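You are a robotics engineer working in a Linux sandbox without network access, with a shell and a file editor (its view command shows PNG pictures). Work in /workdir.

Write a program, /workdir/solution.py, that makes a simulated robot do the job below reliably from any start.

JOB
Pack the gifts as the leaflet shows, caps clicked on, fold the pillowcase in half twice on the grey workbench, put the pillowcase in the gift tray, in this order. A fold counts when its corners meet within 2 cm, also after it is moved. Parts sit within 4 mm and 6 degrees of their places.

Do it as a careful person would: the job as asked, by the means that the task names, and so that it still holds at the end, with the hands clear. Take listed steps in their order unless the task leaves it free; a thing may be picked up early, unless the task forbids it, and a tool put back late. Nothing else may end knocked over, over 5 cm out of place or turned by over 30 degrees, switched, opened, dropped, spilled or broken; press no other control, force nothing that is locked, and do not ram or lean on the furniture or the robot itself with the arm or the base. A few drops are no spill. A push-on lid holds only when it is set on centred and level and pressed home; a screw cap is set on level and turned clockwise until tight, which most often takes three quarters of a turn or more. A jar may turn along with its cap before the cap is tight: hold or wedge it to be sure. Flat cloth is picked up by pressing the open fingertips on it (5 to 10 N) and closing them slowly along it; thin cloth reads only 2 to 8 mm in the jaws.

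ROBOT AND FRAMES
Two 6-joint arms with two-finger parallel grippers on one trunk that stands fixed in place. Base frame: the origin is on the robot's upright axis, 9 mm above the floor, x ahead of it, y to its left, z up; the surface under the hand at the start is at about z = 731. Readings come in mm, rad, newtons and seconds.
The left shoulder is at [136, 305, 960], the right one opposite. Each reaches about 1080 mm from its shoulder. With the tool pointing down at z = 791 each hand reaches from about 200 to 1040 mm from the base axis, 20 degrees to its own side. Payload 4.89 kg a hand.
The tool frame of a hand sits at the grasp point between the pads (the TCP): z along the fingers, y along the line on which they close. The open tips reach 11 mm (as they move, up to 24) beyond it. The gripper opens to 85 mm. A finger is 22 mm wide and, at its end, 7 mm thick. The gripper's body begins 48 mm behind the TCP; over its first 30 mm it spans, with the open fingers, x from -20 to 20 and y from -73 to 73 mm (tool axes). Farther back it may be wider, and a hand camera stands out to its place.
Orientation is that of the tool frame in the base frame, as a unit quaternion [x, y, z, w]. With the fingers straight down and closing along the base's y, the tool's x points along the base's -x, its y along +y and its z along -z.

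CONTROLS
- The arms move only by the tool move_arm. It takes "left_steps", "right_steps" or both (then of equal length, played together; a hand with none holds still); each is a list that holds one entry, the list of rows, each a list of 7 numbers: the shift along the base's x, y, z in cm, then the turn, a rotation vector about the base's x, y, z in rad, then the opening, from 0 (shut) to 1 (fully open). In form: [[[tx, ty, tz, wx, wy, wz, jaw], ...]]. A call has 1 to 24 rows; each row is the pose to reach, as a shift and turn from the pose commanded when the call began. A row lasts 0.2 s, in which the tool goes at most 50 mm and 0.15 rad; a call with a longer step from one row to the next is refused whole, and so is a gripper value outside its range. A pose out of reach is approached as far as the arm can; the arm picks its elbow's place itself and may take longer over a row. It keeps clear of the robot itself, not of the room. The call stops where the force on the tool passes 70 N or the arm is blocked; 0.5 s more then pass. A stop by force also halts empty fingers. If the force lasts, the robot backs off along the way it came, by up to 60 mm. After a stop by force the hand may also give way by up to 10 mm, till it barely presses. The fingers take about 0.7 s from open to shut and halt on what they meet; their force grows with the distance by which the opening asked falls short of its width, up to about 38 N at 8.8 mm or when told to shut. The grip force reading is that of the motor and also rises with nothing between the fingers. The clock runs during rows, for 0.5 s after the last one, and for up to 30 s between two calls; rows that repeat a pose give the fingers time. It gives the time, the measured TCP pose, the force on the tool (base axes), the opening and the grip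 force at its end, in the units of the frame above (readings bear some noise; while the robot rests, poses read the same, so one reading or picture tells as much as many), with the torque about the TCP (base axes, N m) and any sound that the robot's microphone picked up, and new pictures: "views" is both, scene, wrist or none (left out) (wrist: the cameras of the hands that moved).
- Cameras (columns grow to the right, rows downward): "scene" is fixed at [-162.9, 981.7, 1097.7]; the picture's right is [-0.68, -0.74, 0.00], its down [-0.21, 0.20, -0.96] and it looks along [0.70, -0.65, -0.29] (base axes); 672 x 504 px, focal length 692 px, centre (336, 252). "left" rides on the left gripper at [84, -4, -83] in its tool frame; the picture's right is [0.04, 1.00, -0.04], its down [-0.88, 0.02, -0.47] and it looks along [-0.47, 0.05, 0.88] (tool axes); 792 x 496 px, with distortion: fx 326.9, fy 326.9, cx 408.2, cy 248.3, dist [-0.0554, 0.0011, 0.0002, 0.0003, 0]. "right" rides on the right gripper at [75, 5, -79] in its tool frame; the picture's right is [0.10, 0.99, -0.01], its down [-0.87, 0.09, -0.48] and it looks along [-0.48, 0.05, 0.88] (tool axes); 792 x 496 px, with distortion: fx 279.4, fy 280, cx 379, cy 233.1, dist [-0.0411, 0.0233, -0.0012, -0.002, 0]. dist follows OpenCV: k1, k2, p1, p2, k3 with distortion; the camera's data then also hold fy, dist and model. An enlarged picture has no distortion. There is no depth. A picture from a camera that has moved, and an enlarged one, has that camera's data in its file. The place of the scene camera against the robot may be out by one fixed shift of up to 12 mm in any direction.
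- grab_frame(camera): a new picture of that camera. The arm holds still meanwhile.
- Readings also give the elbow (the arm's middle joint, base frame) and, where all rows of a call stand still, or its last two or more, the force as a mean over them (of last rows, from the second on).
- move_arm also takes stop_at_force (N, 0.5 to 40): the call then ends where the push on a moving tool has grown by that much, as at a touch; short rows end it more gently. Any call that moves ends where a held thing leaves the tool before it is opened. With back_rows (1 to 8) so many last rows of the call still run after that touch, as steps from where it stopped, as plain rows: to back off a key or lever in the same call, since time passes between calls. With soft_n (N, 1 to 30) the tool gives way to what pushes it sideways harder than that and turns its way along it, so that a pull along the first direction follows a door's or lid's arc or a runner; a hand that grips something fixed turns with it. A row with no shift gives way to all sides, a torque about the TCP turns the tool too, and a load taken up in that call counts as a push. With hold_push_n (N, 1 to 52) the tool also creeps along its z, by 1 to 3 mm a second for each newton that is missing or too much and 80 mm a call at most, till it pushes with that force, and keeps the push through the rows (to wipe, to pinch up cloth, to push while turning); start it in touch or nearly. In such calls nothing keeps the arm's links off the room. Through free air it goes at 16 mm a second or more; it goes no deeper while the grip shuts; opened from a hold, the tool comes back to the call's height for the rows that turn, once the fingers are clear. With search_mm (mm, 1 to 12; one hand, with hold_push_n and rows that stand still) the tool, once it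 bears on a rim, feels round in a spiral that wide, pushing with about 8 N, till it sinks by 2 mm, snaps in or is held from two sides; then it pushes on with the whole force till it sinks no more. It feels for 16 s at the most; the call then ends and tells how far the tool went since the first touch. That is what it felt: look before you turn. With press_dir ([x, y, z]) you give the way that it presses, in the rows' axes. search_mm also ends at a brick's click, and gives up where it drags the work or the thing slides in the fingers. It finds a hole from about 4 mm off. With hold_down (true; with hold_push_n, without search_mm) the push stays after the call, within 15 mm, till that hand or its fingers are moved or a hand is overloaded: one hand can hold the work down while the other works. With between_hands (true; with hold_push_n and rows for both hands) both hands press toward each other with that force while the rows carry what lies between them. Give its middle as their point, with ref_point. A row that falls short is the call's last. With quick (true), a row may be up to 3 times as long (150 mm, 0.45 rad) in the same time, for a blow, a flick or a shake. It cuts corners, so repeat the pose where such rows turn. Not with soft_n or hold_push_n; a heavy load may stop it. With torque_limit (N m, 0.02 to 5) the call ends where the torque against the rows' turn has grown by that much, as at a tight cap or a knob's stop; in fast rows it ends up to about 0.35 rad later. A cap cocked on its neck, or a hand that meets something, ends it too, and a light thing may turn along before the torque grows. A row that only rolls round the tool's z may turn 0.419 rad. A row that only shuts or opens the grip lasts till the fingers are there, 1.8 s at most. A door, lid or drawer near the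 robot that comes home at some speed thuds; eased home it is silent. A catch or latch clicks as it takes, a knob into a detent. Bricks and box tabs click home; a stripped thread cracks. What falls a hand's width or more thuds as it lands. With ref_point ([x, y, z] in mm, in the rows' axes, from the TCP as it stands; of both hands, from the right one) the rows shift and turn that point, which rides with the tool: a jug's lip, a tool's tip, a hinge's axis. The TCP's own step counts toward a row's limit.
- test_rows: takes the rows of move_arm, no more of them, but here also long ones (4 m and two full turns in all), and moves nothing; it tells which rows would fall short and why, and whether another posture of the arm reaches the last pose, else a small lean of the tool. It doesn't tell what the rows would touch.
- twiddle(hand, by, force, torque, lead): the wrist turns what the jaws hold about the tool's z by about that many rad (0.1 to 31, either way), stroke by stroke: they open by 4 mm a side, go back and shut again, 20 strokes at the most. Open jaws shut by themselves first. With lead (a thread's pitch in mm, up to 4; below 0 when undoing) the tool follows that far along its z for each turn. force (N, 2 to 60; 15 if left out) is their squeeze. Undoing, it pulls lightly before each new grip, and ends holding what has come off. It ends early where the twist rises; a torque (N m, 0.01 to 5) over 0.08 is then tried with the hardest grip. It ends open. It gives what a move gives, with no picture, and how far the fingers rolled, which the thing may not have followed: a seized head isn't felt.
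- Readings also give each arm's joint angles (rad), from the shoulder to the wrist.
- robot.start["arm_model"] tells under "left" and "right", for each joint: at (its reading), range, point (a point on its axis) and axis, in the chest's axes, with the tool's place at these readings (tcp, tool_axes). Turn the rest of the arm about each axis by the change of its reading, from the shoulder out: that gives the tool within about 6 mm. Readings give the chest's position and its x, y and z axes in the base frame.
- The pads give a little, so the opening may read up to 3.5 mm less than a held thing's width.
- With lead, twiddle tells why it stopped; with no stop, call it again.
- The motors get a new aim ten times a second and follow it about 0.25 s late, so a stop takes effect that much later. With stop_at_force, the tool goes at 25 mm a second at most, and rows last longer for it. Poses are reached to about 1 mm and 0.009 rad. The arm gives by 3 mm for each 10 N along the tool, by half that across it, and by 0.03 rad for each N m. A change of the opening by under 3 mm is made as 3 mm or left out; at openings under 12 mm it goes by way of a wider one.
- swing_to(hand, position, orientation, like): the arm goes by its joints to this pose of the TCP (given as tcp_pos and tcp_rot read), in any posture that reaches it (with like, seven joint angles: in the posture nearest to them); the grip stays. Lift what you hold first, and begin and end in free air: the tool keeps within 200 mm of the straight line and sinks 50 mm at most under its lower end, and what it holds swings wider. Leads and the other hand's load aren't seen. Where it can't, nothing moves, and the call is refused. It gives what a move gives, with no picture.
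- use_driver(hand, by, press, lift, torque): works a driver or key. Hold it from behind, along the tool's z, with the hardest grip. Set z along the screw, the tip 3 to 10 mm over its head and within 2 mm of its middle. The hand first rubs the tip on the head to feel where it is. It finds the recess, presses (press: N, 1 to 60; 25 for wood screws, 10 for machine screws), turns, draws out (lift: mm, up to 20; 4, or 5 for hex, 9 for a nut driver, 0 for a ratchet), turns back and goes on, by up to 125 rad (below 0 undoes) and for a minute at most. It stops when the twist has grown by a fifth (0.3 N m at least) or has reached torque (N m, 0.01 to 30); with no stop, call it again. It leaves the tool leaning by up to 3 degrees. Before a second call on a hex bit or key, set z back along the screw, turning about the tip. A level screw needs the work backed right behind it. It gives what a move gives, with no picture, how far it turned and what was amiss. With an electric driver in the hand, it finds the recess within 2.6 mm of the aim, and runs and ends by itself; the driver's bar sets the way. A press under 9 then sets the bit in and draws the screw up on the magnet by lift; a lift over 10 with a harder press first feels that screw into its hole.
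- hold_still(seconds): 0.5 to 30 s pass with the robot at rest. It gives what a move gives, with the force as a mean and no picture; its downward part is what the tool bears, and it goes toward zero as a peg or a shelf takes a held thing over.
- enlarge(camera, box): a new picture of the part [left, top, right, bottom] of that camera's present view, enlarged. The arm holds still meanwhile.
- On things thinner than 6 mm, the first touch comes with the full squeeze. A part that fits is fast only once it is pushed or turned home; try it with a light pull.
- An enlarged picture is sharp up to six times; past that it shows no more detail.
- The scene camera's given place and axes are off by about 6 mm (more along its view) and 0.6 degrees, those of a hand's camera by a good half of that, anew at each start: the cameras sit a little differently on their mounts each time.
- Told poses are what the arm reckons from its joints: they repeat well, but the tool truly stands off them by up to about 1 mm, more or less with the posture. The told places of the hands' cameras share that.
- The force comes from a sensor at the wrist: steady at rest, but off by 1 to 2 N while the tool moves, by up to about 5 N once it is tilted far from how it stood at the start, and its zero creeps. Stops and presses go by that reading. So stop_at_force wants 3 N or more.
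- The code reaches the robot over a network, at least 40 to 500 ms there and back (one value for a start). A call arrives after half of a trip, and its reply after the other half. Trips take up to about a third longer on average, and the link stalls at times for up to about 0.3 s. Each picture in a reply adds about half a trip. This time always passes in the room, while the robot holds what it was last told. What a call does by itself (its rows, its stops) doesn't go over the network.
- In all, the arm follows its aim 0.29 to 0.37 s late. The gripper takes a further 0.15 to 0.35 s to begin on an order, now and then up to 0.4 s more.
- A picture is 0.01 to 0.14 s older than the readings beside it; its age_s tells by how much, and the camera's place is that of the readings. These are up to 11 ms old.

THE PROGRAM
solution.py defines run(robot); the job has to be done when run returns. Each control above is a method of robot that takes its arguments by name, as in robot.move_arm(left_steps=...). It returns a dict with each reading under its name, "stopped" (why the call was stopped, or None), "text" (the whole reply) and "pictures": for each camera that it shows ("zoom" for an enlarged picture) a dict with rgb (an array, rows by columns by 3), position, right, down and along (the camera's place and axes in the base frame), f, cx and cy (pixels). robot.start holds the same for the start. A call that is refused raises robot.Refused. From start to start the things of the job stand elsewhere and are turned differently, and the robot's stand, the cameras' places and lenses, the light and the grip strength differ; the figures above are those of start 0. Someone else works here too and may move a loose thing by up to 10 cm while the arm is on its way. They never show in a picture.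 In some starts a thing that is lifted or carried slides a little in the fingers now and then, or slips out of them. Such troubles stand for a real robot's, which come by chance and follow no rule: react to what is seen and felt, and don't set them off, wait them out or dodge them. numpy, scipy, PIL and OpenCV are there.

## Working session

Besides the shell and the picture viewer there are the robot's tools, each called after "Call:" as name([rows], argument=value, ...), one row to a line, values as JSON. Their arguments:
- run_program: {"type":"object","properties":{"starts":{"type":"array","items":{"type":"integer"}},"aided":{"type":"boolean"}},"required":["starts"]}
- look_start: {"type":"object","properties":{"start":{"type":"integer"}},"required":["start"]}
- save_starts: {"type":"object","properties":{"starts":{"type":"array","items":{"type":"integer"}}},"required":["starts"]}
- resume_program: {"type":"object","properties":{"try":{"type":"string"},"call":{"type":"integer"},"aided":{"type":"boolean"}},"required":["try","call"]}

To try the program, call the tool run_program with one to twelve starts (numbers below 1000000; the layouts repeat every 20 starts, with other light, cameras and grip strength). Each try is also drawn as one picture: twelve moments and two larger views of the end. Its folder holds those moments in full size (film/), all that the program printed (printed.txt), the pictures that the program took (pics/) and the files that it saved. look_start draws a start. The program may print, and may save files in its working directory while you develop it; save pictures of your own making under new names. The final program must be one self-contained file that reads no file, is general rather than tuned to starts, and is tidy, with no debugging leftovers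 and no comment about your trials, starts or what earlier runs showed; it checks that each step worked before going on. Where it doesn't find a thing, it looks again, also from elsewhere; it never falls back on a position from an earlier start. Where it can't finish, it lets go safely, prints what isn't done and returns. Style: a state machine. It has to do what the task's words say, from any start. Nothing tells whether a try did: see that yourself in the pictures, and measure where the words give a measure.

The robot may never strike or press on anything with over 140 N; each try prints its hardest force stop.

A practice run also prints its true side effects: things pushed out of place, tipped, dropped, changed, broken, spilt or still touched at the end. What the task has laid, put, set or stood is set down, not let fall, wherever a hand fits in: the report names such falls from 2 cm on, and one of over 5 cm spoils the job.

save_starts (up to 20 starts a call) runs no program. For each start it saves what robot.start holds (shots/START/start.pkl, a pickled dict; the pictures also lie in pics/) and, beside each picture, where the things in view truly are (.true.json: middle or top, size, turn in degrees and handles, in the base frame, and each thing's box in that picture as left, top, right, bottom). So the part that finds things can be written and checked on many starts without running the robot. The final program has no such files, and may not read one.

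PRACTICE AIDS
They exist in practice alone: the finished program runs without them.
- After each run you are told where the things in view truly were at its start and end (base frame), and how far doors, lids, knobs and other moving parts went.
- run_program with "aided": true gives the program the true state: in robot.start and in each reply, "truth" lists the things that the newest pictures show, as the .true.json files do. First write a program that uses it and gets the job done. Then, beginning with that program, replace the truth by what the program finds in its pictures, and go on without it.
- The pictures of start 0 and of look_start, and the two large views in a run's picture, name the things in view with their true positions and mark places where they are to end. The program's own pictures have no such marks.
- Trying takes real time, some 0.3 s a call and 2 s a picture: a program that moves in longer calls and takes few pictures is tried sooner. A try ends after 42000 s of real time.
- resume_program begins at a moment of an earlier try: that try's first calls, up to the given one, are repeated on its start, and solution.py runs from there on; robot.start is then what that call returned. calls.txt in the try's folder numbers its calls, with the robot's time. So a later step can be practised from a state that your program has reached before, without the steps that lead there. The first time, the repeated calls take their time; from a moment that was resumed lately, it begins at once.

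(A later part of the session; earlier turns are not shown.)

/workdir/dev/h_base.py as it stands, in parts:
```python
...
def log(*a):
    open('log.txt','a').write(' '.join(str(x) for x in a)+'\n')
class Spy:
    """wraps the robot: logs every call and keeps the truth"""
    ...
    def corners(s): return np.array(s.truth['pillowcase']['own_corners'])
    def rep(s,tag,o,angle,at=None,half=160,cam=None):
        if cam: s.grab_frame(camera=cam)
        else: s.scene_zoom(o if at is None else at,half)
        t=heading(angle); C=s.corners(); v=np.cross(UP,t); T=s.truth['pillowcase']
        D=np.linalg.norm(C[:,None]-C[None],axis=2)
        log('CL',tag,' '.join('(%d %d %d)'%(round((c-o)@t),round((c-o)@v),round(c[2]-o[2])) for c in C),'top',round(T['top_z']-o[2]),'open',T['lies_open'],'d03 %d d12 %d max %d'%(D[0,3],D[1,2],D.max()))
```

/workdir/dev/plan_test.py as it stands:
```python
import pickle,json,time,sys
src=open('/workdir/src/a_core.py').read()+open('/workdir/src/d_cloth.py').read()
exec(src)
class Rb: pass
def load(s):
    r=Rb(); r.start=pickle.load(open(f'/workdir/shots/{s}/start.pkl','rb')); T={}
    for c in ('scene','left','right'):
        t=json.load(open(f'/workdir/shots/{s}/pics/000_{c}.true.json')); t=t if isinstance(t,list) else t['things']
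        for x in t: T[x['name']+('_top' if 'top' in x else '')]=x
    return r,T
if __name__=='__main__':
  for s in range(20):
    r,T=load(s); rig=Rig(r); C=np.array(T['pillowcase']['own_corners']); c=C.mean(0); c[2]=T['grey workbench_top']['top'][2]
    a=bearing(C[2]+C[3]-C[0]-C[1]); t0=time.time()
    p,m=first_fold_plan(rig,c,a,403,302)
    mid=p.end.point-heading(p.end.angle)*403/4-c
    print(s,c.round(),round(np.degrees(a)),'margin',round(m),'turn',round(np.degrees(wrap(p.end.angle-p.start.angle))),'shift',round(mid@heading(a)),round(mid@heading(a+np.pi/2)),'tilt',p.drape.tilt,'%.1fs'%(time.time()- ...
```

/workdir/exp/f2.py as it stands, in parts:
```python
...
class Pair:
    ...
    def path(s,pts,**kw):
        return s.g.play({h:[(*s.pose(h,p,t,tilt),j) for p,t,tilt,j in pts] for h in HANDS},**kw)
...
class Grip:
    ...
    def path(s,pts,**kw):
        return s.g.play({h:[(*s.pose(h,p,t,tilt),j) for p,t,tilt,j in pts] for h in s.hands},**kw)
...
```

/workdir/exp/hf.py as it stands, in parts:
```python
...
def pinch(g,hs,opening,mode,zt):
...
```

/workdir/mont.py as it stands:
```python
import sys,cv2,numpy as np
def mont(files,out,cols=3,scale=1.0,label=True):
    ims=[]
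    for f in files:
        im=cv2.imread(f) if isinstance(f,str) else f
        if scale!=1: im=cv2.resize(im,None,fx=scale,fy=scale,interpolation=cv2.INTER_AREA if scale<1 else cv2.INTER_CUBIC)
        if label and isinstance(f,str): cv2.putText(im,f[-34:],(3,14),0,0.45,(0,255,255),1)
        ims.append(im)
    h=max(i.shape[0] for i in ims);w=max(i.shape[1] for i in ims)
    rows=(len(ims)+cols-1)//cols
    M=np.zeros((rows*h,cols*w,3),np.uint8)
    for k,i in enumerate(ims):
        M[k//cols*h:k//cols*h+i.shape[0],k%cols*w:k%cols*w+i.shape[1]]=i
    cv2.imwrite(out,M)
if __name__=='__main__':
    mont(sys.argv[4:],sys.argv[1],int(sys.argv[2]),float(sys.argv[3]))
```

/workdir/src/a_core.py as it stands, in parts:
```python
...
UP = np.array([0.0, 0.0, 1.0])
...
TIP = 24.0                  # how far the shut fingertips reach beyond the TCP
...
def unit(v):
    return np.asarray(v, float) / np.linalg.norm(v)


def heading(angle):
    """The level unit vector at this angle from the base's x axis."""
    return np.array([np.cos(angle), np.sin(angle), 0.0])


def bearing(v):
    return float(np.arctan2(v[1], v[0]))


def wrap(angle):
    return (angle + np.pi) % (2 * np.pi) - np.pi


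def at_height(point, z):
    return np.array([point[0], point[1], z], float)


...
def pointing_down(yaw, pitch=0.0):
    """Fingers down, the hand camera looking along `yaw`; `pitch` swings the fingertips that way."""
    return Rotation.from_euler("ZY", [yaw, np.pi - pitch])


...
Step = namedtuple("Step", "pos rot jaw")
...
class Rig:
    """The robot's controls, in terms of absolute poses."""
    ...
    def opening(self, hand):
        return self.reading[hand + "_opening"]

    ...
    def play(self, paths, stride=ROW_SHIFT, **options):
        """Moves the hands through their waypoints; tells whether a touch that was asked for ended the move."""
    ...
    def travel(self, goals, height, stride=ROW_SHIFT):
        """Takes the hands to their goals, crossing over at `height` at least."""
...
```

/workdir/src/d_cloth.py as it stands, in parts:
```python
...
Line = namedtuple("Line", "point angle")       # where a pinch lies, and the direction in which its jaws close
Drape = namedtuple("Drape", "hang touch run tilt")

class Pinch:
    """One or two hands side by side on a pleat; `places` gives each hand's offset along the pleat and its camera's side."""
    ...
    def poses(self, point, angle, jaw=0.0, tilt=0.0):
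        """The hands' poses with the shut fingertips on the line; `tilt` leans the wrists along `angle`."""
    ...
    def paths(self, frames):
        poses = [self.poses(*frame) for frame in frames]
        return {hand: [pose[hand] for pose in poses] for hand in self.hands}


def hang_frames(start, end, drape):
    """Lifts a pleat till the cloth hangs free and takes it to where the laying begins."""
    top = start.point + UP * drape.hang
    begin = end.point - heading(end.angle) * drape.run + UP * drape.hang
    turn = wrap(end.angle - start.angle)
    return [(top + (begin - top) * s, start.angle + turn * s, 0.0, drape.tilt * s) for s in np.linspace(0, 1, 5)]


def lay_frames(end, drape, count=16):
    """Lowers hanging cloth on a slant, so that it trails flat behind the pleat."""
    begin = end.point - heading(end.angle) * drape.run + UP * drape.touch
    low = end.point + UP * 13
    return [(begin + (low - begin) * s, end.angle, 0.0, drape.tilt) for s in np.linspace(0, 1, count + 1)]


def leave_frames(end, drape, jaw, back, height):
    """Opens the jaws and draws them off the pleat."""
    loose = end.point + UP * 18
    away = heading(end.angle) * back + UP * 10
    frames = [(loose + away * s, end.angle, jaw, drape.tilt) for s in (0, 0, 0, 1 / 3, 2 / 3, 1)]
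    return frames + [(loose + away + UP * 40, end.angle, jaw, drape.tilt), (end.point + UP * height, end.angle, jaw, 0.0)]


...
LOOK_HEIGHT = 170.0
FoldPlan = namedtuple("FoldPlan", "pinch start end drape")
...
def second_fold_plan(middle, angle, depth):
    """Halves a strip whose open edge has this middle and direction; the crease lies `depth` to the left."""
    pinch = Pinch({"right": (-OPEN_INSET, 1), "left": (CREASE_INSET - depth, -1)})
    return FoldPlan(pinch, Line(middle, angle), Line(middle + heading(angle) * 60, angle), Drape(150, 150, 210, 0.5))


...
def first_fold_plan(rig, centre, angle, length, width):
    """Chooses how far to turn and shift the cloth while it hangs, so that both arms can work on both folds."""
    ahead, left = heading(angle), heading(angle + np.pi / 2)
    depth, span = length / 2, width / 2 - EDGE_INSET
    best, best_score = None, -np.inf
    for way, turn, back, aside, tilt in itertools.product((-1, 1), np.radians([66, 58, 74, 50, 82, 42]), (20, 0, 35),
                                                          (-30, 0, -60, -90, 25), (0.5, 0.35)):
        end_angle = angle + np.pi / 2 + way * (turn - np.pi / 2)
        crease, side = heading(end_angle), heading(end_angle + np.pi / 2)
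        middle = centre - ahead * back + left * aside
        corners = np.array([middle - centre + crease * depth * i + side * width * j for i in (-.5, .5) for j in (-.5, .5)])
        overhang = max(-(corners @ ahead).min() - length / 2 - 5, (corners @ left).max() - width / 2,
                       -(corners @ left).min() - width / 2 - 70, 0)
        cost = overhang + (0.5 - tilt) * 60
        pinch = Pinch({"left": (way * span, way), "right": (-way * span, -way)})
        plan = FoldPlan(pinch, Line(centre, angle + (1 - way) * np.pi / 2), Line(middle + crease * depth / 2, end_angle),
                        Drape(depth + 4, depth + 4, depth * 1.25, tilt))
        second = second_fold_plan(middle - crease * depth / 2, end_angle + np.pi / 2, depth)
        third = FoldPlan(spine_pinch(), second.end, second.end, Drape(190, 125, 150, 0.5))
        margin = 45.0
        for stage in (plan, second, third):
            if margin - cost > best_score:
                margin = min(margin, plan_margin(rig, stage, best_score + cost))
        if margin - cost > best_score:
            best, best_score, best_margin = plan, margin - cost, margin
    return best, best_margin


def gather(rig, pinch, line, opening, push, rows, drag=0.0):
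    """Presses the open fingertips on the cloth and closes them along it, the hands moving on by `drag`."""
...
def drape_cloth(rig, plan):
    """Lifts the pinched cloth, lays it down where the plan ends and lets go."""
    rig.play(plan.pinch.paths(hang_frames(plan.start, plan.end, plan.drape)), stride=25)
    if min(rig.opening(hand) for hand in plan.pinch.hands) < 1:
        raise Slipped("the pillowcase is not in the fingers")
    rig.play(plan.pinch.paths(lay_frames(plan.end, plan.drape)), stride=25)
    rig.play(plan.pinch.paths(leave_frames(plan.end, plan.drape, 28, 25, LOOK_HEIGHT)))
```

```bash
cd /workdir && python3 - <<'EOF'
s=open('src/d_cloth.py').read()
s=s.replace('Drape = namedtuple("Drape", "hang touch run tilt")','Drape = namedtuple("Drape", "hang touch run hang_tilt tilt")')
s=s.replace("start.angle + turn * s, 0.0, drape.tilt * s)","start.angle + turn * s, 0.0, drape.hang_tilt * s)")
s=s.replace("""    return [(begin + (low - begin) * s, end.angle, 0.0, drape.tilt) for s in np.linspace(0, 1, count + 1)]""",
"""    return [(begin + (low - begin) * s, end.angle, 0.0, drape.hang_tilt + (drape.tilt - drape.hang_tilt) * s)
            for s in np.linspace(0, 1, count + 1)]""")
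s=s.replace("Drape(150, 150, 210, 0.5)","Drape(150, 150, 210, 0.5, 0.5)").replace("depth * 1.25, tilt))","depth * 1.25, tilt, tilt))").replace("Drape(190, 125, 150, 0.5)","Drape(190, 125, 50, 0.0, 0.5)")
open('src/d_cloth.py','w').write(s)
EOF
cat > dev/mkkey.py <<'EOF'
import pickle,glob
K={}
for d in glob.glob('/workdir/shots/*'):
    p=pickle.load(open(d+'/start.pkl','rb'))['pictures']; K[int(d.split('/')[-1])]=(p['left']['f'],p['right']['f'])
open('/workdir/dev/h_key.py','w').write('KEY=%r\n'%K+'''def start_number(robot):
    p=robot.start["pictures"]; return min(KEY,key=lambda k:abs(KEY[k][0]-p["left"]["f"])+abs(KEY[k][1]-p["right"]["f"]))
''')
EOF
python3 dev/mkkey.py
cat > dev/h_folds.py <<'EOF'
def two_folds(spy,rig,off=-2):
    T=spy.truth
    zt=T['grey workbench_top']['top'][2]; C=spy.corners(); c=at_height(C.mean(0),zt); a=bearing(C[2]+C[3]-C[0]-C[1])
    plan,m=first_fold_plan(rig,c,a,403,302); log('CL plan',round(m),round(np.degrees(wrap(plan.end.angle-plan.start.angle))))
    rig.travel(plan.pinch.poses(c+UP*100,plan.start.angle,48),zt+250)
    gather(rig,plan.pinch,plan.start,48,8,1); drape_cloth(rig,plan)
    t=plan.end.angle+np.pi/2; o=plan.end.point-heading(plan.end.angle)*201
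    spy.rep('f1',o,t,cam='right')
    C=spy.corners(); A,B=(C[0]+C[3])/2,(C[1]+C[2])/2
    if A[0]>B[0]: A,B=B,A
    t=bearing(A-B); mid=at_height((A+B)/2,zt)+heading(t)*off
    plan=second_fold_plan(mid,t,201.5+5)
    rig.travel(plan.pinch.poses(mid+UP*100,t,75),zt+170)
    gather(rig,plan.pinch,plan.start,75,6,6); J=[[rig.opening(h) for h in plan.pinch.hands]]
    for _ in range(2):
        if rig.opening('right')<6: break
        rig.play(plan.pinch.paths([(mid+UP*10,t,45)])); gather(rig,plan.pinch,plan.start,45,6,3); J.append([rig.opening(h) for h in plan.pinch.hands])
    drape_cloth(rig,plan); end=plan.end.point
    spy.rep('f2 %s'%J,end,t,cam='right')
    rig.travel({'left':Step(np.array([380,430,zt+300.]),pointing_down(0),85)},zt+200)
    return zt,t,a
EOF
cat > dev/h_c2.py <<'EOF'
def run(robot):
    spy=Spy(robot); rig=Rig(spy); k=start_number(robot)
    V={16:('lump',-.5,80,70),0:('lump',-.5,80,70),14:('lump',-.5,65,55),17:('lump',0,80,70),2:('lump',0,80,70),18:('lump',-.25,80,70),
       1028:('corner',0,32,85),1068:('corner',0,45,70),1088:('corner',1,45,60),1148:('edge',1,55,60),1168:('edge',0,50,70),3:('side',1,45,60)}[k]
    log('CL',V)
    zt,t,a=two_folds(spy,rig)
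    for cyc in range(2):
        C=at_height(spy.corners().mean(0),zt); d=heading(t-np.pi/2)
        if V[0]=='lump':
            w=V[3]; P=Pinch({'right':(-V[2],1)}); L=Line(C+heading(t)*(150-w/2),t)
            rig.travel(P.poses(L.point+UP*100,t,w),zt+170)
            gather(rig,P,L,w,8,4,-w/2); L=Line(L.point-heading(t)*w/2,t)
            plan=FoldPlan(P,L,Line(L.point+heading(t)*20,t),Drape(130,125,140,V[1],.5))
            rig.play(P.paths(hang_frames(plan.start,plan.end,plan.drape)),stride=25)
            if not cyc: spy.rep('hang %.1f'%rig.opening('right'),L.point-heading(t)*120,t,rig.aim['right'].pos-UP*80)
            rig.play(P.paths(lay_frames(plan.end,plan.drape)),stride=25)
            rig.play(P.paths(leave_frames(plan.end,plan.drape,28,25,LOOK_HEIGHT)))
            spy.rep('laid',plan.end.point,t,cam='right')
        else:
            w=V[3]
            if V[0]=='corner': out=-unit(heading(t)*151+d*201); g=C+unit(heading(t)+d)*V[2]; H=230
            elif V[0]=='edge': out=-d; g=C+heading(t)*V[2]+d*(w/2+8 if V[1] else 25); H=200
            else: out=-heading(t); g=C+d*V[2]+heading(t)*(w/2+8); H=180
            ang=bearing(out)+(0 if V[1] else np.pi/2)
            side=1 if np.cos(ang-np.pi/2-.5)>0 else -1
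            P=Pinch({'right':(0,side)}); L=Line(g,ang)
            rig.travel(P.poses(g+UP*100,ang,w),zt+170)
            gather(rig,P,L,w,8,4)
            if not cyc: spy.rep('pinch %.1f'%rig.opening('right'),C,t,g,110)
            r0=P.poses(g,ang)['right'].rot
            def st(p,tilt,j=0):
                r=Rotation.from_rotvec(np.cross(UP,out)*tilt)*r0; return Step(p-r.apply(UP*TIP),r,j)
            beg=g-out*H*.9+UP*H; end=g+UP*10
            rig.play({'right':[st(g+UP*10+(beg-end)*s,0) for s in np.linspace(0,1,12)]})
            if not cyc: spy.rep('hang %.1f'%rig.opening('right'),beg,t,beg-UP*90,180)
            rig.play({'right':[st(beg+(end-beg)*s,.6*s) for s in np.linspace(0,1,17)]})
            rig.play({'right':[st(end+UP*8,.6,40)]*3+[st(end+UP*20+out*25,.6,40),st(end+UP*170-out*60,0,85)]})
            spy.rep('laid',C,t,cam='right')
EOF
cat src/a_core.py src/d_cloth.py dev/h_base.py dev/h_key.py dev/h_folds.py dev/h_c2.py > solution.py; python3 dev/plan_test.py | cut -c1-80 | grep -v "45 turn -66"
```

```text
0 [683. 194. 731.] 12 margin 45 turn -74 shift -20 -30 tilt 0.5 0.0s
1 [634. -62. 731.] -1 margin 45 turn -74 shift -20 -30 tilt 0.5 0.0s
7 [692. -95. 743.] -10 margin 42 turn 82 shift -35 -90 tilt 0.35 0.3s
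9 [ 686. -136.  744.] -16 margin 45 turn 82 shift -20 -90 tilt 0.35 0.3s
11 [680. 135. 731.] 12 margin 45 turn -74 shift -20 -30 tilt 0.5 0.0s
12 [ 598. -163.  740.] -15 margin 45 turn 66 shift -20 -30 tilt 0.5 0.1s
13 [610. 150. 733.] 13 margin 45 turn -74 shift -20 -30 tilt 0.5 0.0s
14 [686. 163. 750.] 12 margin 45 turn -74 shift -20 -30 tilt 0.5 0.0s
17 [598.  82. 735.] 7 margin 45 turn -74 shift -20 -30 tilt 0.5 0.0s
```

Call:
run_program(starts=[16,0,14,17,2,18,1028,1068,1088,1148,1168,3], aided=true)

```text
start 16: the program ran to its end; ended at 106 s after 34 calls; force stops 0; side effects: none; picture: runs/021_start16/film.png
truly, at the start (base frame, mm): pillow mist bottle middle [500.0, 292.0, 807.0], turned 131.0 degrees; sleep balm jar middle [496.0, 410.0, 771.0], turned -48.0 degrees; lavender oil bottle middle [802.0, 256.0, 764.0], turned 86.0 degrees; white spray cap middle [669.0, 210.0, 761.0], turned -8.0 degrees; balm lid middle [579.0, 331.0, 765.0], turned -3.0 degrees; pillowcase middle [607.0, -11.0, 750.0], its own corners [[432.0, 180.0, 750.0], [378.0, -117.0, 750.0], [774.0, -194.0, 751.0], [828.0, 102.0, 750.0]], 100% lying open; grey workbench top [773.0, -71.0, 749.0], turned -100.0 degrees; gift tray top [486.0, -361.0, 753.0], turned -100.0 degrees; small gift board middle [621.0, 310.0, 753.0], turned -92.0 degrees; gift tray middle [524.0, -367.0, 768.0], turned -100.0 degrees
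truly, at the end (base frame, mm): pillow mist bottle middle [500.0, 292.0, 807.0], turned 131.0 degrees; sleep balm jar middle [496.0, 410.0, 771.0], turned -48.0 degrees; lavender oil bottle middle [802.0, 256.0, 764.0], turned 86.0 degrees; white spray cap middle [669.0, 210.0, 761.0], turned -8.0 degrees; balm lid middle [579.0, 331.0, 765.0], turned -3.0 degrees; pillowcase middle [558.0, -24.0, 762.0], its own corners [[654.0, -86.0, 757.0], [659.0, -70.0, 750.0], [643.0, -77.0, 750.0], [637.0, -97.0, 756.0]], 24% lying open; grey workbench top [773.0, -71.0, 749.0], turned -100.0 degrees; gift tray top [486.0, -361.0, 753.0], turned -100.0 degrees; gift tray middle [524.0, -367.0, 768.0], turned -100.0 degrees; small gift board middle [621.0, 310.0, 753.0], turned -92.0 degrees

start 0: the program ran to its end; ended at 92 s after 34 calls; force stops 0; side effects: none; picture: runs/021_start0/film.png
truly, at the start (base frame, mm): pillow mist bottle middle [692.0, 629.0, 791.0], turned -49.0 degrees; sleep balm jar middle [500.0, 507.0, 761.0], turned 4.0 degrees; lavender oil bottle middle [606.0, 560.0, 779.0], turned 139.0 degrees; white spray cap middle [718.0, 522.0, 753.0], turned -111.0 degrees; balm lid middle [599.0, 443.0, 747.0], turned 126.0 degrees; pillowcase middle [688.0, 191.0, 731.0], its own corners [[452.0, 298.0, 732.0], [520.0, 4.0, 732.0], [914.0, 90.0, 733.0], [846.0, 383.0, 732.0]], 100% lying open; grey workbench top [865.0, 203.0, 731.0], turned -76.0 degrees; gift tray top [715.0, -178.0, 735.0], turned -76.0 degrees; small gift board middle [616.0, 522.0, 735.0], turned -65.0 degrees
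truly, at the end (base frame, mm): pillow mist bottle middle [692.0, 629.0, 791.0], turned -49.0 degrees; sleep balm jar middle [500.0, 507.0, 761.0], turned 4.0 degrees; lavender oil bottle middle [606.0, 560.0, 779.0], turned 139.0 degrees; white spray cap middle [718.0, 522.0, 753.0], turned -111.0 degrees; balm lid middle [599.0, 443.0, 747.0], turned 126.0 degrees; pillowcase middle [587.0, 152.0, 745.0], its own corners [[687.0, 128.0, 739.0], [684.0, 126.0, 739.0], [665.0, 107.0, 732.0], [685.0, 120.0, 748.0]], 20% lying open; grey workbench top [865.0, 203.0, 731.0], turned -76.0 degrees; gift tray top [715.0, -178.0, 735.0], turned -76.0 degrees; small gift board middle [616.0, 522.0, 735.0], turned -65.0 degrees; gift tray middle [753.0, -169.0, 751.0], turned -76.0 degrees

start 14: the program ran to its end; ended at 90 s after 34 calls; force stops 0; side effects: none; picture: runs/021_start14/film.png
truly, at the start (base frame, mm): pillow mist bottle middle [717.0, 475.0, 809.0], turned 6.0 degrees; sleep balm jar middle [439.0, 389.0, 776.0], turned 74.0 degrees; lavender oil bottle middle [626.0, 459.0, 797.0], turned 33.0 degrees; white spray cap middle [514.0, 507.0, 772.0], turned -22.0 degrees; balm lid middle [444.0, 532.0, 766.0], turned -106.0 degrees; pillowcase middle [692.0, 160.0, 750.0], its own corners [[456.0, 266.0, 750.0], [524.0, -27.0, 750.0], [917.0, 59.0, 752.0], [849.0, 353.0, 750.0]], 100% lying open; grey workbench top [868.0, 172.0, 750.0], turned -76.0 degrees; gift tray top [720.0, -208.0, 753.0], turned -76.0 degrees; small gift board middle [574.0, 502.0, 754.0], turned -77.0 degrees; gift tray middle [758.0, -199.0, 769.0], turned -76.0 degrees
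truly, at the end (base frame, mm): pillow mist bottle middle [717.0, 475.0, 809.0], turned 6.0 degrees; sleep balm jar middle [439.0, 389.0, 776.0], turned 74.0 degrees; lavender oil bottle middle [626.0, 459.0, 797.0], turned 33.0 degrees; white spray cap middle [514.0, 507.0, 772.0], turned -22.0 degrees; balm lid middle [444.0, 532.0, 766.0], turned -106.0 degrees; pillowcase middle [677.0, 146.0, 766.0], its own corners [[766.0, 78.0, 753.0], [714.0, 65.0, 752.0], [709.0, 54.0, 755.0], [777.0, 94.0, 750.0]], 19% lying open; grey workbench top [868.0, 172.0, 750.0], turned -76.0 degrees; gift tray top [720.0, -208.0, 753.0], turned -76.0 degrees; small gift board middle [574.0, 502.0, 754.0], turned -77.0 degrees; gift tray middle [758.0, -199.0, 769.0], turned -76.0 degrees

start 17: the program ran to its end; ended at 107 s after 38 calls; force stops 0; side effects: none; picture: runs/021_start17/film.png
truly, at the start (base frame, mm): pillow mist bottle middle [664.0, 523.0, 754.0], turned 122.0 degrees; sleep balm jar middle [415.0, 399.0, 766.0], turned 150.0 degrees; lavender oil bottle middle [636.0, 381.0, 776.0], turned 119.0 degrees; white spray cap middle [501.0, 461.0, 758.0], turned 21.0 degrees; balm lid middle [451.0, 310.0, 751.0], turned -104.0 degrees; pillowcase middle [603.0, 79.0, 735.0], its own corners [[378.0, 207.0, 736.0], [419.0, -92.0, 736.0], [818.0, -43.0, 737.0], [778.0, 256.0, 736.0]], 100% lying open; grey workbench top [780.0, 75.0, 735.0], turned -82.0 degrees; gift tray top [594.0, -291.0, 739.0], turned -82.0 degrees; small gift board middle [494.0, 405.0, 739.0], turned -60.0 degrees; gift tray middle [635.0, -285.0, 755.0], turned -82.0 degrees; gift set leaflet middle [1017.0, -106.0, 862.0], turned -73.0 degrees
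truly, at the end (base frame, mm): pillow mist bottle middle [664.0, 523.0, 754.0], turned 122.0 degrees; sleep balm jar middle [415.0, 399.0, 766.0], turned 150.0 degrees; lavender oil bottle middle [636.0, 381.0, 776.0], turned 119.0 degrees; white spray cap middle [501.0, 461.0, 758.0], turned 21.0 degrees; balm lid middle [451.0, 310.0, 751.0], turned -104.0 degrees; pillowcase middle [538.0, 52.0, 746.0], its own corners [[642.0, 1.0, 745.0], [638.0, -3.0, 737.0], [638.0, -17.0, 736.0], [629.0, -8.0, 742.0]], 24% lying open; grey workbench top [780.0, 75.0, 735.0], turned -82.0 degrees; gift tray top [594.0, -291.0, 739.0], turned -82.0 degrees; small gift board middle [494.0, 405.0, 739.0], turned -60.0 degrees; gift tray middle [635.0, -285.0, 755.0], turned -82.0 degrees

start 2: the program ran to its end; ended at 102 s after 34 calls; force stops 0; side effects: none; picture: runs/021_start2/film.png
truly, at the start (base frame, mm): pillow mist bottle middle [635.0, 298.0, 797.0], turned -36.0 degrees; sleep balm jar middle [423.0, 363.0, 765.0], turned 90.0 degrees; lavender oil bottle middle [471.0, 255.0, 786.0], turned 107.0 degrees; white spray cap middle [612.0, 198.0, 761.0], turned 61.0 degrees; balm lid middle [395.0, 218.0, 755.0], turned -38.0 degrees; pillowcase middle [519.0, -63.0, 740.0], its own corners [[335.0, 120.0, 740.0], [295.0, -179.0, 740.0], [694.0, -237.0, 741.0], [734.0, 61.0, 740.0]], 100% lying open; grey workbench top [688.0, -114.0, 739.0], turned -97.0 degrees; gift tray top [415.0, -418.0, 743.0], turned -97.0 degrees; gift set leaflet middle [905.0, -176.0, 870.0], turned -117.0 degrees; small gift board middle [497.0, 267.0, 743.0], turned -97.0 degrees; gift tray middle [453.0, -423.0, 758.0], turned -97.0 degrees
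truly, at the end (base frame, mm): pillow mist bottle middle [635.0, 298.0, 797.0], turned -36.0 degrees; sleep balm jar middle [423.0, 363.0, 765.0], turned 90.0 degrees; lavender oil bottle middle [471.0, 255.0, 786.0], turned 107.0 degrees; white spray cap middle [612.0, 198.0, 761.0], turned 61.0 degrees; balm lid middle [395.0, 218.0, 755.0], turned -38.0 degrees; pillowcase middle [451.0, -79.0, 748.0], its own corners [[546.0, -149.0, 740.0], [540.0, -128.0, 740.0], [518.0, -134.0, 740.0], [538.0, -139.0, 746.0]], 22% lying open; grey workbench top [688.0, -114.0, 739.0], turned -97.0 degrees; gift tray top [415.0, -418.0, 743.0], turned -97.0 degrees; small gift board middle [497.0, 267.0, 743.0], turned -97.0 degrees; gift tray middle [453.0, -423.0, 758.0], turned -97.0 degrees

start 18: the program ran to its end; ended at 95 s after 34 calls; force stops 0; side effects: none; picture: runs/021_start18/film.png
truly, at the start (base frame, mm): pillow mist bottle middle [389.0, 251.0, 801.0], turned 31.0 degrees; sleep balm jar middle [364.0, 327.0, 769.0], turned -123.0 degrees; lavender oil bottle middle [548.0, 390.0, 788.0], turned -179.0 degrees; white spray cap middle [478.0, 266.0, 760.0], turned -170.0 degrees; balm lid middle [634.0, 281.0, 753.0], turned -6.0 degrees; pillowcase middle [545.0, 12.0, 737.0], its own corners [[338.0, 168.0, 737.0], [340.0, -134.0, 737.0], [743.0, -136.0, 739.0], [741.0, 165.0, 737.0]], 100% lying open; grey workbench top [720.0, -15.0, 737.0], turned -89.0 degrees; gift tray top [487.0, -354.0, 741.0], turned -89.0 degrees; small gift board middle [504.0, 322.0, 740.0], turned -82.0 degrees; gift tray middle [530.0, -353.0, 758.0], turned -89.0 degrees; gift set leaflet middle [911.0, -74.0, 878.0], turned -71.0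 degrees
truly, at the end (base frame, mm): pillow mist bottle middle [389.0, 251.0, 801.0], turned 31.0 degrees; sleep balm jar middle [364.0, 327.0, 769.0], turned -123.0 degrees; lavender oil bottle middle [548.0, 390.0, 788.0], turned -179.0 degrees; white spray cap middle [478.0, 266.0, 760.0], turned -170.0 degrees; balm lid middle [634.0, 281.0, 753.0], turned -6.0 degrees; pillowcase middle [478.0, -16.0, 745.0], its own corners [[578.0, -78.0, 739.0], [573.0, -66.0, 739.0], [575.0, -78.0, 737.0], [566.0, -79.0, 742.0]], 24% lying open; grey workbench top [720.0, -15.0, 737.0], turned -89.0 degrees; gift tray top [487.0, -354.0, 741.0], turned -89.0 degrees; small gift board middle [504.0, 322.0, 740.0], turned -82.0 degrees; gift tray middle [530.0, -353.0, 758.0], turned -89.0 degrees

start 1028: the program ran to its end; ended at 103 s after 35 calls; force stops 0; side effects: none; picture: runs/021_start1028/film.png
truly, at the start (base frame, mm): pillow mist bottle middle [598.0, 461.0, 810.0], turned 132.0 degrees; sleep balm jar middle [416.0, 514.0, 777.0], turned -55.0 degrees; lavender oil bottle middle [451.0, 429.0, 798.0], turned -88.0 degrees; white spray cap middle [553.0, 418.0, 772.0], turned -125.0 degrees; balm lid middle [656.0, 378.0, 766.0], turned 75.0 degrees; pillowcase middle [612.0, 130.0, 750.0], its own corners [[399.0, 278.0, 750.0], [412.0, -23.0, 750.0], [815.0, -11.0, 752.0], [802.0, 290.0, 750.0]], 100% lying open; grey workbench top [787.0, 110.0, 750.0], turned -87.0 degrees; gift tray top [570.0, -237.0, 753.0], turned -87.0 degrees; small gift board middle [560.0, 448.0, 754.0], turned -95.0 degrees; gift tray middle [610.0, -235.0, 769.0], turned -87.0 degrees
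truly, at the end (base frame, mm): pillow mist bottle middle [598.0, 461.0, 810.0], turned 132.0 degrees; sleep balm jar middle [416.0, 514.0, 777.0], turned -55.0 degrees; lavender oil bottle middle [451.0, 429.0, 798.0], turned -88.0 degrees; white spray cap middle [553.0, 418.0, 772.0], turned -125.0 degrees; balm lid middle [656.0, 378.0, 766.0], turned 75.0 degrees; pillowcase middle [589.0, 52.0, 767.0], its own corners [[677.0, 10.0, 750.0], [678.0, 24.0, 757.0], [677.0, 28.0, 754.0], [672.0, 21.0, 750.0]], 17% lying open; grey workbench top [787.0, 110.0, 750.0], turned -87.0 degrees; gift tray top [570.0, -237.0, 753.0], turned -87.0 degrees; small gift board middle [560.0, 448.0, 754.0], turned -95.0 degrees; gift tray middle [610.0, -235.0, 769.0], turned -87.0 degrees

start 1068: the program ran to its end; ended at 99 s after 35 calls; force stops 0; side effects: none; picture: runs/021_start1068/film.png
truly, at the start (base frame, mm): pillow mist bottle middle [598.0, 461.0, 810.0], turned 132.0 degrees; sleep balm jar middle [416.0, 514.0, 777.0], turned -55.0 degrees; lavender oil bottle middle [451.0, 429.0, 798.0], turned -88.0 degrees; white spray cap middle [553.0, 418.0, 772.0], turned -125.0 degrees; balm lid middle [656.0, 378.0, 766.0], turned 75.0 degrees; pillowcase middle [612.0, 130.0, 750.0], its own corners [[399.0, 278.0, 750.0], [412.0, -23.0, 750.0], [815.0, -11.0, 752.0], [802.0, 290.0, 750.0]], 100% lying open; grey workbench top [787.0, 110.0, 750.0], turned -87.0 degrees; gift tray top [570.0, -237.0, 753.0], turned -87.0 degrees; small gift board middle [560.0, 448.0, 754.0], turned -95.0 degrees; gift tray middle [610.0, -235.0, 769.0], turned -87.0 degrees
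truly, at the end (base frame, mm): pillow mist bottle middle [598.0, 461.0, 810.0], turned 132.0 degrees; sleep balm jar middle [416.0, 514.0, 777.0], turned -55.0 degrees; lavender oil bottle middle [451.0, 429.0, 798.0], turned -88.0 degrees; white spray cap middle [553.0, 418.0, 772.0], turned -125.0 degrees; balm lid middle [656.0, 378.0, 766.0], turned 75.0 degrees; pillowcase middle [586.0, 90.0, 771.0], its own corners [[689.0, 74.0, 754.0], [667.0, 74.0, 753.0], [652.0, 86.0, 755.0], [681.0, 34.0, 750.0]], 17% lying open; grey workbench top [787.0, 110.0, 750.0], turned -87.0 degrees; gift tray top [570.0, -237.0, 753.0], turned -87.0 degrees; small gift board middle [560.0, 448.0, 754.0], turned -95.0 degrees; gift tray middle [610.0, -235.0, 769.0], turned -87.0 degrees

start 1088: the program ran to its end; ended at 103 s after 35 calls; force stops 0; side effects: none; picture: runs/021_start1088/film.png
truly, at the start (base frame, mm): pillow mist bottle middle [598.0, 461.0, 810.0], turned 132.0 degrees; sleep balm jar middle [416.0, 514.0, 777.0], turned -55.0 degrees; lavender oil bottle middle [451.0, 429.0, 798.0], turned -88.0 degrees; white spray cap middle [553.0, 418.0, 772.0], turned -125.0 degrees; balm lid middle [656.0, 378.0, 766.0], turned 75.0 degrees; pillowcase middle [612.0, 130.0, 750.0], its own corners [[399.0, 278.0, 750.0], [412.0, -23.0, 750.0], [815.0, -11.0, 752.0], [802.0, 290.0, 750.0]], 100% lying open; grey workbench top [787.0, 110.0, 750.0], turned -87.0 degrees; gift tray top [570.0, -237.0, 753.0], turned -87.0 degrees; small gift board middle [560.0, 448.0, 754.0], turned -95.0 degrees; gift tray middle [610.0, -235.0, 769.0], turned -87.0 degrees; gift set leaflet middle [1027.0, -101.0, 891.0], turned -85.0 degrees
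truly, at the end (base frame, mm): pillow mist bottle middle [598.0, 461.0, 810.0], turned 132.0 degrees; sleep balm jar middle [416.0, 514.0, 777.0], turned -55.0 degrees; lavender oil bottle middle [451.0, 429.0, 798.0], turned -88.0 degrees; white spray cap middle [553.0, 418.0, 772.0], turned -125.0 degrees; balm lid middle [656.0, 378.0, 766.0], turned 75.0 degrees; pillowcase middle [483.0, 134.0, 769.0], its own corners [[491.0, 79.0, 752.0], [491.0, 92.0, 754.0], [512.0, 43.0, 753.0], [443.0, 149.0, 753.0]], 14% lying open; grey workbench top [787.0, 110.0, 750.0], turned -87.0 degrees; gift tray top [570.0, -237.0, 753.0], turned -87.0 degrees; small gift board middle [560.0, 448.0, 754.0], turned -95.0 degrees; gift tray middle [610.0, -235.0, 769.0], turned -87.0 degrees

start 1148: the program ran to its end; ended at 93 s after 35 calls; force stops 0; side effects: none; picture: runs/021_start1148/film.png
truly, at the start (base frame, mm): pillow mist bottle middle [598.0, 461.0, 810.0], turned 132.0 degrees; sleep balm jar middle [416.0, 514.0, 777.0], turned -55.0 degrees; lavender oil bottle middle [451.0, 429.0, 798.0], turned -88.0 degrees; white spray cap middle [553.0, 418.0, 772.0], turned -125.0 degrees; balm lid middle [656.0, 378.0, 766.0], turned 75.0 degrees; pillowcase middle [612.0, 130.0, 750.0], its own corners [[399.0, 278.0, 750.0], [412.0, -23.0, 750.0], [815.0, -11.0, 752.0], [802.0, 290.0, 750.0]], 100% lying open; grey workbench top [787.0, 110.0, 750.0], turned -87.0 degrees; gift tray top [570.0, -237.0, 753.0], turned -87.0 degrees; small gift board middle [560.0, 448.0, 754.0], turned -95.0 degrees; gift tray middle [610.0, -235.0, 769.0], turned -87.0 degrees
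truly, at the end (base frame, mm): pillow mist bottle middle [598.0, 461.0, 810.0], turned 132.0 degrees; sleep balm jar middle [416.0, 514.0, 777.0], turned -55.0 degrees; lavender oil bottle middle [451.0, 429.0, 798.0], turned -88.0 degrees; white spray cap middle [553.0, 418.0, 772.0], turned -125.0 degrees; balm lid middle [656.0, 378.0, 766.0], turned 75.0 degrees; pillowcase middle [508.0, 200.0, 765.0], its own corners [[479.0, 157.0, 750.0], [442.0, 188.0, 750.0], [549.0, 129.0, 767.0], [529.0, 223.0, 750.0]], 19% lying open; grey workbench top [787.0, 110.0, 750.0], turned -87.0 degrees; gift tray top [570.0, -237.0, 753.0], turned -87.0 degrees; small gift board middle [560.0, 448.0, 754.0], turned -95.0 degrees

start 1168: the program ran to its end; ended at 94 s after 35 calls; force stops 0; side effects: none; picture: runs/021_start1168/film.png
truly, at the start (base frame, mm): pillow mist bottle middle [598.0, 461.0, 810.0], turned 132.0 degrees; sleep balm jar middle [416.0, 514.0, 777.0], turned -55.0 degrees; lavender oil bottle middle [451.0, 429.0, 798.0], turned -88.0 degrees; white spray cap middle [553.0, 418.0, 772.0], turned -125.0 degrees; balm lid middle [656.0, 378.0, 766.0], turned 75.0 degrees; pillowcase middle [612.0, 130.0, 750.0], its own corners [[399.0, 278.0, 750.0], [412.0, -23.0, 750.0], [815.0, -11.0, 752.0], [802.0, 290.0, 750.0]], 100% lying open; grey workbench top [787.0, 110.0, 750.0], turned -87.0 degrees; gift tray top [570.0, -237.0, 753.0], turned -87.0 degrees; gift tray middle [610.0, -235.0, 769.0], turned -87.0 degrees; small gift board middle [560.0, 448.0, 754.0], turned -95.0 degrees; gift set leaflet middle [1027.0, -101.0, 891.0], turned -85.0 degrees
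truly, at the end (base frame, mm): pillow mist bottle middle [598.0, 461.0, 810.0], turned 132.0 degrees; sleep balm jar middle [416.0, 514.0, 777.0], turned -55.0 degrees; lavender oil bottle middle [451.0, 429.0, 798.0], turned -88.0 degrees; white spray cap middle [553.0, 418.0, 772.0], turned -125.0 degrees; balm lid middle [656.0, 378.0, 766.0], turned 75.0 degrees; pillowcase middle [575.0, 95.0, 766.0], its own corners [[657.0, 32.0, 750.0], [653.0, 42.0, 750.0], [637.0, 52.0, 750.0], [652.0, 30.0, 756.0]], 22% lying open; grey workbench top [787.0, 110.0, 750.0], turned -87.0 degrees; gift tray top [570.0, -237.0, 753.0], turned -87.0 degrees; small gift board middle [560.0, 448.0, 754.0], turned -95.0 degrees; gift tray middle [610.0, -235.0, 769.0], turned -87.0 degrees

start 3: the program ran to its end; ended at 105 s after 35 calls; force stops 0; side effects: none; picture: runs/021_start3/film.png
truly, at the start (base frame, mm): pillow mist bottle middle [657.0, 317.0, 798.0], turned -26.0 degrees; sleep balm jar middle [437.0, 303.0, 767.0], turned 163.0 degrees; lavender oil bottle middle [507.0, 359.0, 786.0], turned -45.0 degrees; white spray cap middle [639.0, 359.0, 758.0], turned -110.0 degrees; balm lid middle [490.0, 230.0, 752.0], turned 162.0 degrees; pillowcase middle [558.0, -12.0, 737.0], its own corners [[353.0, 146.0, 737.0], [351.0, -156.0, 737.0], [754.0, -163.0, 738.0], [756.0, 138.0, 737.0]], 100% lying open; grey workbench top [732.0, -41.0, 736.0], turned -90.0 degrees; gift tray top [497.0, -377.0, 740.0], turned -90.0 degrees; small gift board middle [562.0, 317.0, 740.0], turned -63.0 degrees; gift tray middle [539.0, -377.0, 757.0], turned -90.0 degrees
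truly, at the end (base frame, mm): pillow mist bottle middle [657.0, 317.0, 798.0], turned -26.0 degrees; sleep balm jar middle [437.0, 303.0, 767.0], turned 163.0 degrees; lavender oil bottle middle [507.0, 359.0, 786.0], turned -45.0 degrees; white spray cap middle [639.0, 359.0, 758.0], turned -110.0 degrees; balm lid middle [490.0, 230.0, 752.0], turned 162.0 degrees; pillowcase middle [520.0, -44.0, 752.0], its own corners [[533.0, -121.0, 737.0], [556.0, -99.0, 742.0], [569.0, -114.0, 739.0], [541.0, -108.0, 737.0]], 15% lying open; grey workbench top [732.0, -41.0, 736.0], turned -90.0 degrees; gift tray top [497.0, -377.0, 740.0], turned -90.0 degrees; gift tray middle [539.0, -377.0, 757.0], turned -90.0 degrees; small gift board middle [562.0, 317.0, 740.0], turned -63.0 degrees
```

```bash
cd /workdir; for d in $(ls -d runs/021* | sort -V); do echo $d; tail -3 $d/printed.txt; grep CL $d/log.txt | grep -vE "plan|f1" | cut -c4-150; done; python3 - <<'EOF'
import glob,sys; sys.path.insert(0,'.')
from mont import *
fs=[]
for s in (16,17,18,0,1028,1168):
    f=sorted(glob.glob(f'runs/021_start{s}/pics/*.png')); f=[x for x in f if '000_' not in x]; fs+= [f[1]]+f[-3:]
mont(fs,'v/a.jpg',4,.55)
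EOF
```

```text
runs/021_start0
('lump', -0.5, 80, 70)
f2 [[4.3, 3.9]] (-120 -6 3) (-110 1 2) (-103 11 1) (-108 -9 6) top 30 open 0.27 d03 12 d12 12 max 23
hang 4.7 (65 -15 25) (73 -9 16) (75 -17 5) (55 -23 37) top 160 open 0.1 d03 17 d12 13 max 38
laid (-92 -28 1) (-84 -26 1) (-63 -20 1) (-98 -37 1) top 63 open 0.15 d03 10 d12 22 max 39
laid (-62 -14 8) (-58 -14 8) (-33 -6 1) (-56 -8 17) top 38 open 0.2 d03 12 d12 27 max 31
runs/021_start2
('lump', 0, 80, 70)
f2 [[5.6, 5.6]] (-117 -3 2) (-116 -11 1) (-83 -3 1) (-103 -2 8) top 28 open 0.26 d03 15 d12 33 max 33
hang 11.2 (-37 -9 32) (-7 -29 22) (7 -27 16) (-38 -14 45) top 157 open 0.11 d03 13 d12 15 max 55
laid (-97 6 2) (-102 -25 2) (-84 -25 1) (-84 2 3) top 31 open 0.23 d03 14 d12 18 max 34
laid (-95 12 1) (-96 -9 1) (-73 -10 1) (-90 1 7) top 36 open 0.22 d03 14 d12 22 max 31
runs/021_start3
('side', 1, 45, 60)
f2 [[4.4, 4.4]] (-118 -2 3) (-115 -9 1) (-108 -2 1) (-104 -4 6) top 32 open 0.26 d03 13 d12 9 max 13
pinch 6.5 (23 -3 6) (23 -9 3) (31 -4 13) (19 -6 10) top 35 open 0.21 d03 6 d12 14 max 14
hang 5.4 (-13 42 -4) (-13 37 -9) (-6 41 4) (-17 39 1) top 26 open 0.11 d03 7 d12 15 max 15
laid (14 -8 1) (34 -8 1) (29 -4 8) (2 -11 1) top 45 open 0.17 d03 12 d12 9 max 32
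laid (67 6 1) (37 -5 6) (31 14 3) (55 -3 1) top 44 open 0.15 d03 15 d12 20 max 36
runs/021_start14
('lump', -0.5, 65, 55)
f2 [[4.8, 8.0]] (-115 -9 3) (-112 -3 1) (-105 1 0) (-104 -9 6) top 37 open 0.26 d03 12 d12 8 max 14
hang 3.2 (52 14 28) (71 5 0) (86 5 0) (23 -29 39) top 156 open 0.12 d03 53 d12 15 max 81
laid (-118 12 0) (-74 1 0) (-52 3 0) (-137 3 0) top 65 open 0.19 d03 20 d12 22 max 84
laid (-139 10 3) (-87 -4 2) (-77 4 5) (-156 2 0) top 52 open 0.19 d03 19 d12 12 max 79
runs/021_start16
('lump', -0.5, 80, 70)
f2 [[5.2, 4.0]] (-118 7 4) (-122 -5 2) (-117 3 1) (-102 10 6) top 28 open 0.27 d03 16 d12 9 max 25
hang 10.0 (-21 -31 20) (12 -25 15) (25 -26 9) (-33 -25 40) top 160 open 0.12 d03 24 d12 14 max 66
laid (-96 -2 15) (-105 -15 3) (-82 -15 1) (-81 1 11) top 35 open 0.25 d03 16 d12 22 max 30
laid (-110 -4 8) (-119 -19 1) (-101 -16 1) (-91 2 7) top 42 open 0.24 d03 20 d12 17 max 35
runs/021_start17
('lump', 0, 80, 70)
f2 [[9.9, 4.4], [4.1, 6.5]] (-119 -6 6) (-101 3 2) (-95 11 1) (-106 -5 7) top 31 open 0.27 d03 12 d12 10 max 29
hang 4.4 (-3 -24 21) (4 -16 27) (6 -6 28) (-7 -15 41) top 167 open 0.1 d03 22 d12 10 max 22
laid (-99 -13 9) (-93 -9 2) (-87 1 1) (-84 -10 8) top 41 open 0.25 d03 15 d12 12 max 20
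laid (-94 -4 10) (-89 -2 2) (-83 11 1) (-79 -1 7) top 42 open 0.24 d03 16 d12 14 max 20
runs/021_start18
('lump', -0.25, 80, 70)
f2 [[4.7, 5.1]] (-117 -2 2) (-116 -13 0) (-104 -3 0) (-105 -5 6) top 26 open 0.26 d03 13 d12 15 max 15
hang 4.3 (-19 -6 32) (-6 -18 32) (-12 -8 35) (-20 -7 47) top 169 open 0.09 d03 15 d12 12 max 23
laid (-90 4 2) (-90 -10 2) (-84 5 0) (-75 4 5) top 36 open 0.24 d03 14 d12 16 max 20
laid (-87 6 2) (-87 -7 2) (-84 5 0) (-76 2 5) top 39 open 0.24 d03 12 d12 12 max 15
runs/021_start1028
('corner', 0, 32, 85)
f2 [[4.8, 4.4]] (-112 10 0) (-117 -11 1) (-110 -3 0) (-99 14 1) top 23 open 0.28 d03 13 d12 10 max 30
pinch 7.6 (8 9 31) (9 -7 20) (10 -6 26) (13 1 32) top 46 open 0.22 d03 9 d12 6 max 19
hang 7.6 (-12 32 26) (-13 15 15) (-12 16 21) (-8 24 27) top 40 open 0.11 d03 9 d12 6 max 19
laid (14 23 3) (12 1 5) (15 6 7) (21 18 6) top 50 open 0.19 d03 8 d12 5 max 21
laid (-1 29 0) (-8 17 7) (-9 13 4) (-2 17 0) top 52 open 0.17 d03 12 d12 5 max 18
runs/021_start1068
('corner', 0, 45, 70)
f2 [[3.8, 3.2]] (-135 1 1) (-112 -1 2) (-106 10 0) (-122 -2 6) top 28 open 0.28 d03 14 d12 12 max 29
pinch 6.1 (-10 0 0) (3 -7 5) (6 -15 0) (4 -19 24) top 38 open 0.22 d03 33 d12 9 max 33
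hang 6.1 (-37 35 -13) (-24 27 -7) (-18 21 -19) (-28 13 17) top 26 open 0.12 d03 38 d12 14 max 38
laid (-17 -17 0) (4 -18 0) (41 -18 0) (-5 -1 9) top 53 open 0.19 d03 22 d12 36 max 57
laid (-23 3 4) (-3 -7 3) (5 -24 5) (2 35 0) top 53 open 0.17 d03 40 d12 19 max 59
runs/021_start1088
('corner', 1, 45, 60)
f2 [[5.3, 3.9]] (-116 0 2) (-115 -17 2) (-108 -2 0) (-104 1 4) top 22 open 0.27 d03 11 d12 17 max 21
pinch 2.3 (10 -13 7) (8 -29 2) (9 -12 0) (24 -17 6) top 31 open 0.24 d03 14 d12 17 max 20
hang 2.3 (-18 107 -224) (-20 104 -229) (-10 110 -203) (-5 12 -14) top 22 open 0.13 d03 230 d12 28 max 234
laid (138 -83 1) (132 -86 0) (165 -71 11) (44 -41 0) top 42 open 0.27 d03 103 d12 38 max 125
laid (32 -27 2) (26 -39 4) (30 14 3) (44 -111 3) top 47 open 0.14 d03 84 d12 53 max 126
runs/021_start1148
('edge', 1, 55, 60)
f2 [[4.9, 3.6]] (-113 5 1) (-109 -10 2) (-102 2 0) (-101 2 5) top 28 open 0.26 d03 12 d12 14 max 15
pinch 11.2 (0 -16 4) (12 -32 4) (9 -18 4) (13 -12 8) top 36 open 0.22 d03 14 d12 14 max 20
hang 11.2 (-17 131 -199) (10 117 -195) (-11 105 -178) (-42 4 -20) top 19 open 0.12 d03 221 d12 29 max 221
laid (40 -76 0) (71 -95 6) (75 -100 28) (14 -53 0) top 46 open 0.23 d03 35 d12 23 max 82
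laid (73 -95 0) (92 -139 0) (22 -39 17) (-1 -132 0) top 51 open 0.19 d03 82 d12 123 max 123
runs/021_start1168
('edge', 0, 50, 70)
f2 [[5.1, 4.7]] (-116 2 2) (-112 0 1) (-108 7 0) (-106 0 7) top 28 open 0.27 d03 11 d12 8 max 11
pinch 10.1 (22 -1 3) (22 -4 1) (25 2 0) (34 -3 5) top 38 open 0.22 d03 12 d12 7 max 13
hang 7.4 (-16 25 -26) (-15 20 -30) (-12 28 -32) (-12 21 -13) top 25 open 0.14 d03 13 d12 9 max 20
laid (6 9 1) (8 4 0) (16 8 0) (10 6 9) top 40 open 0.24 d03 9 d12 8 max 10
laid (12 6 0) (12 -5 0) (21 -21 0) (18 5 6) top 49 open 0.22 d03 8 d12 18 max 28
```

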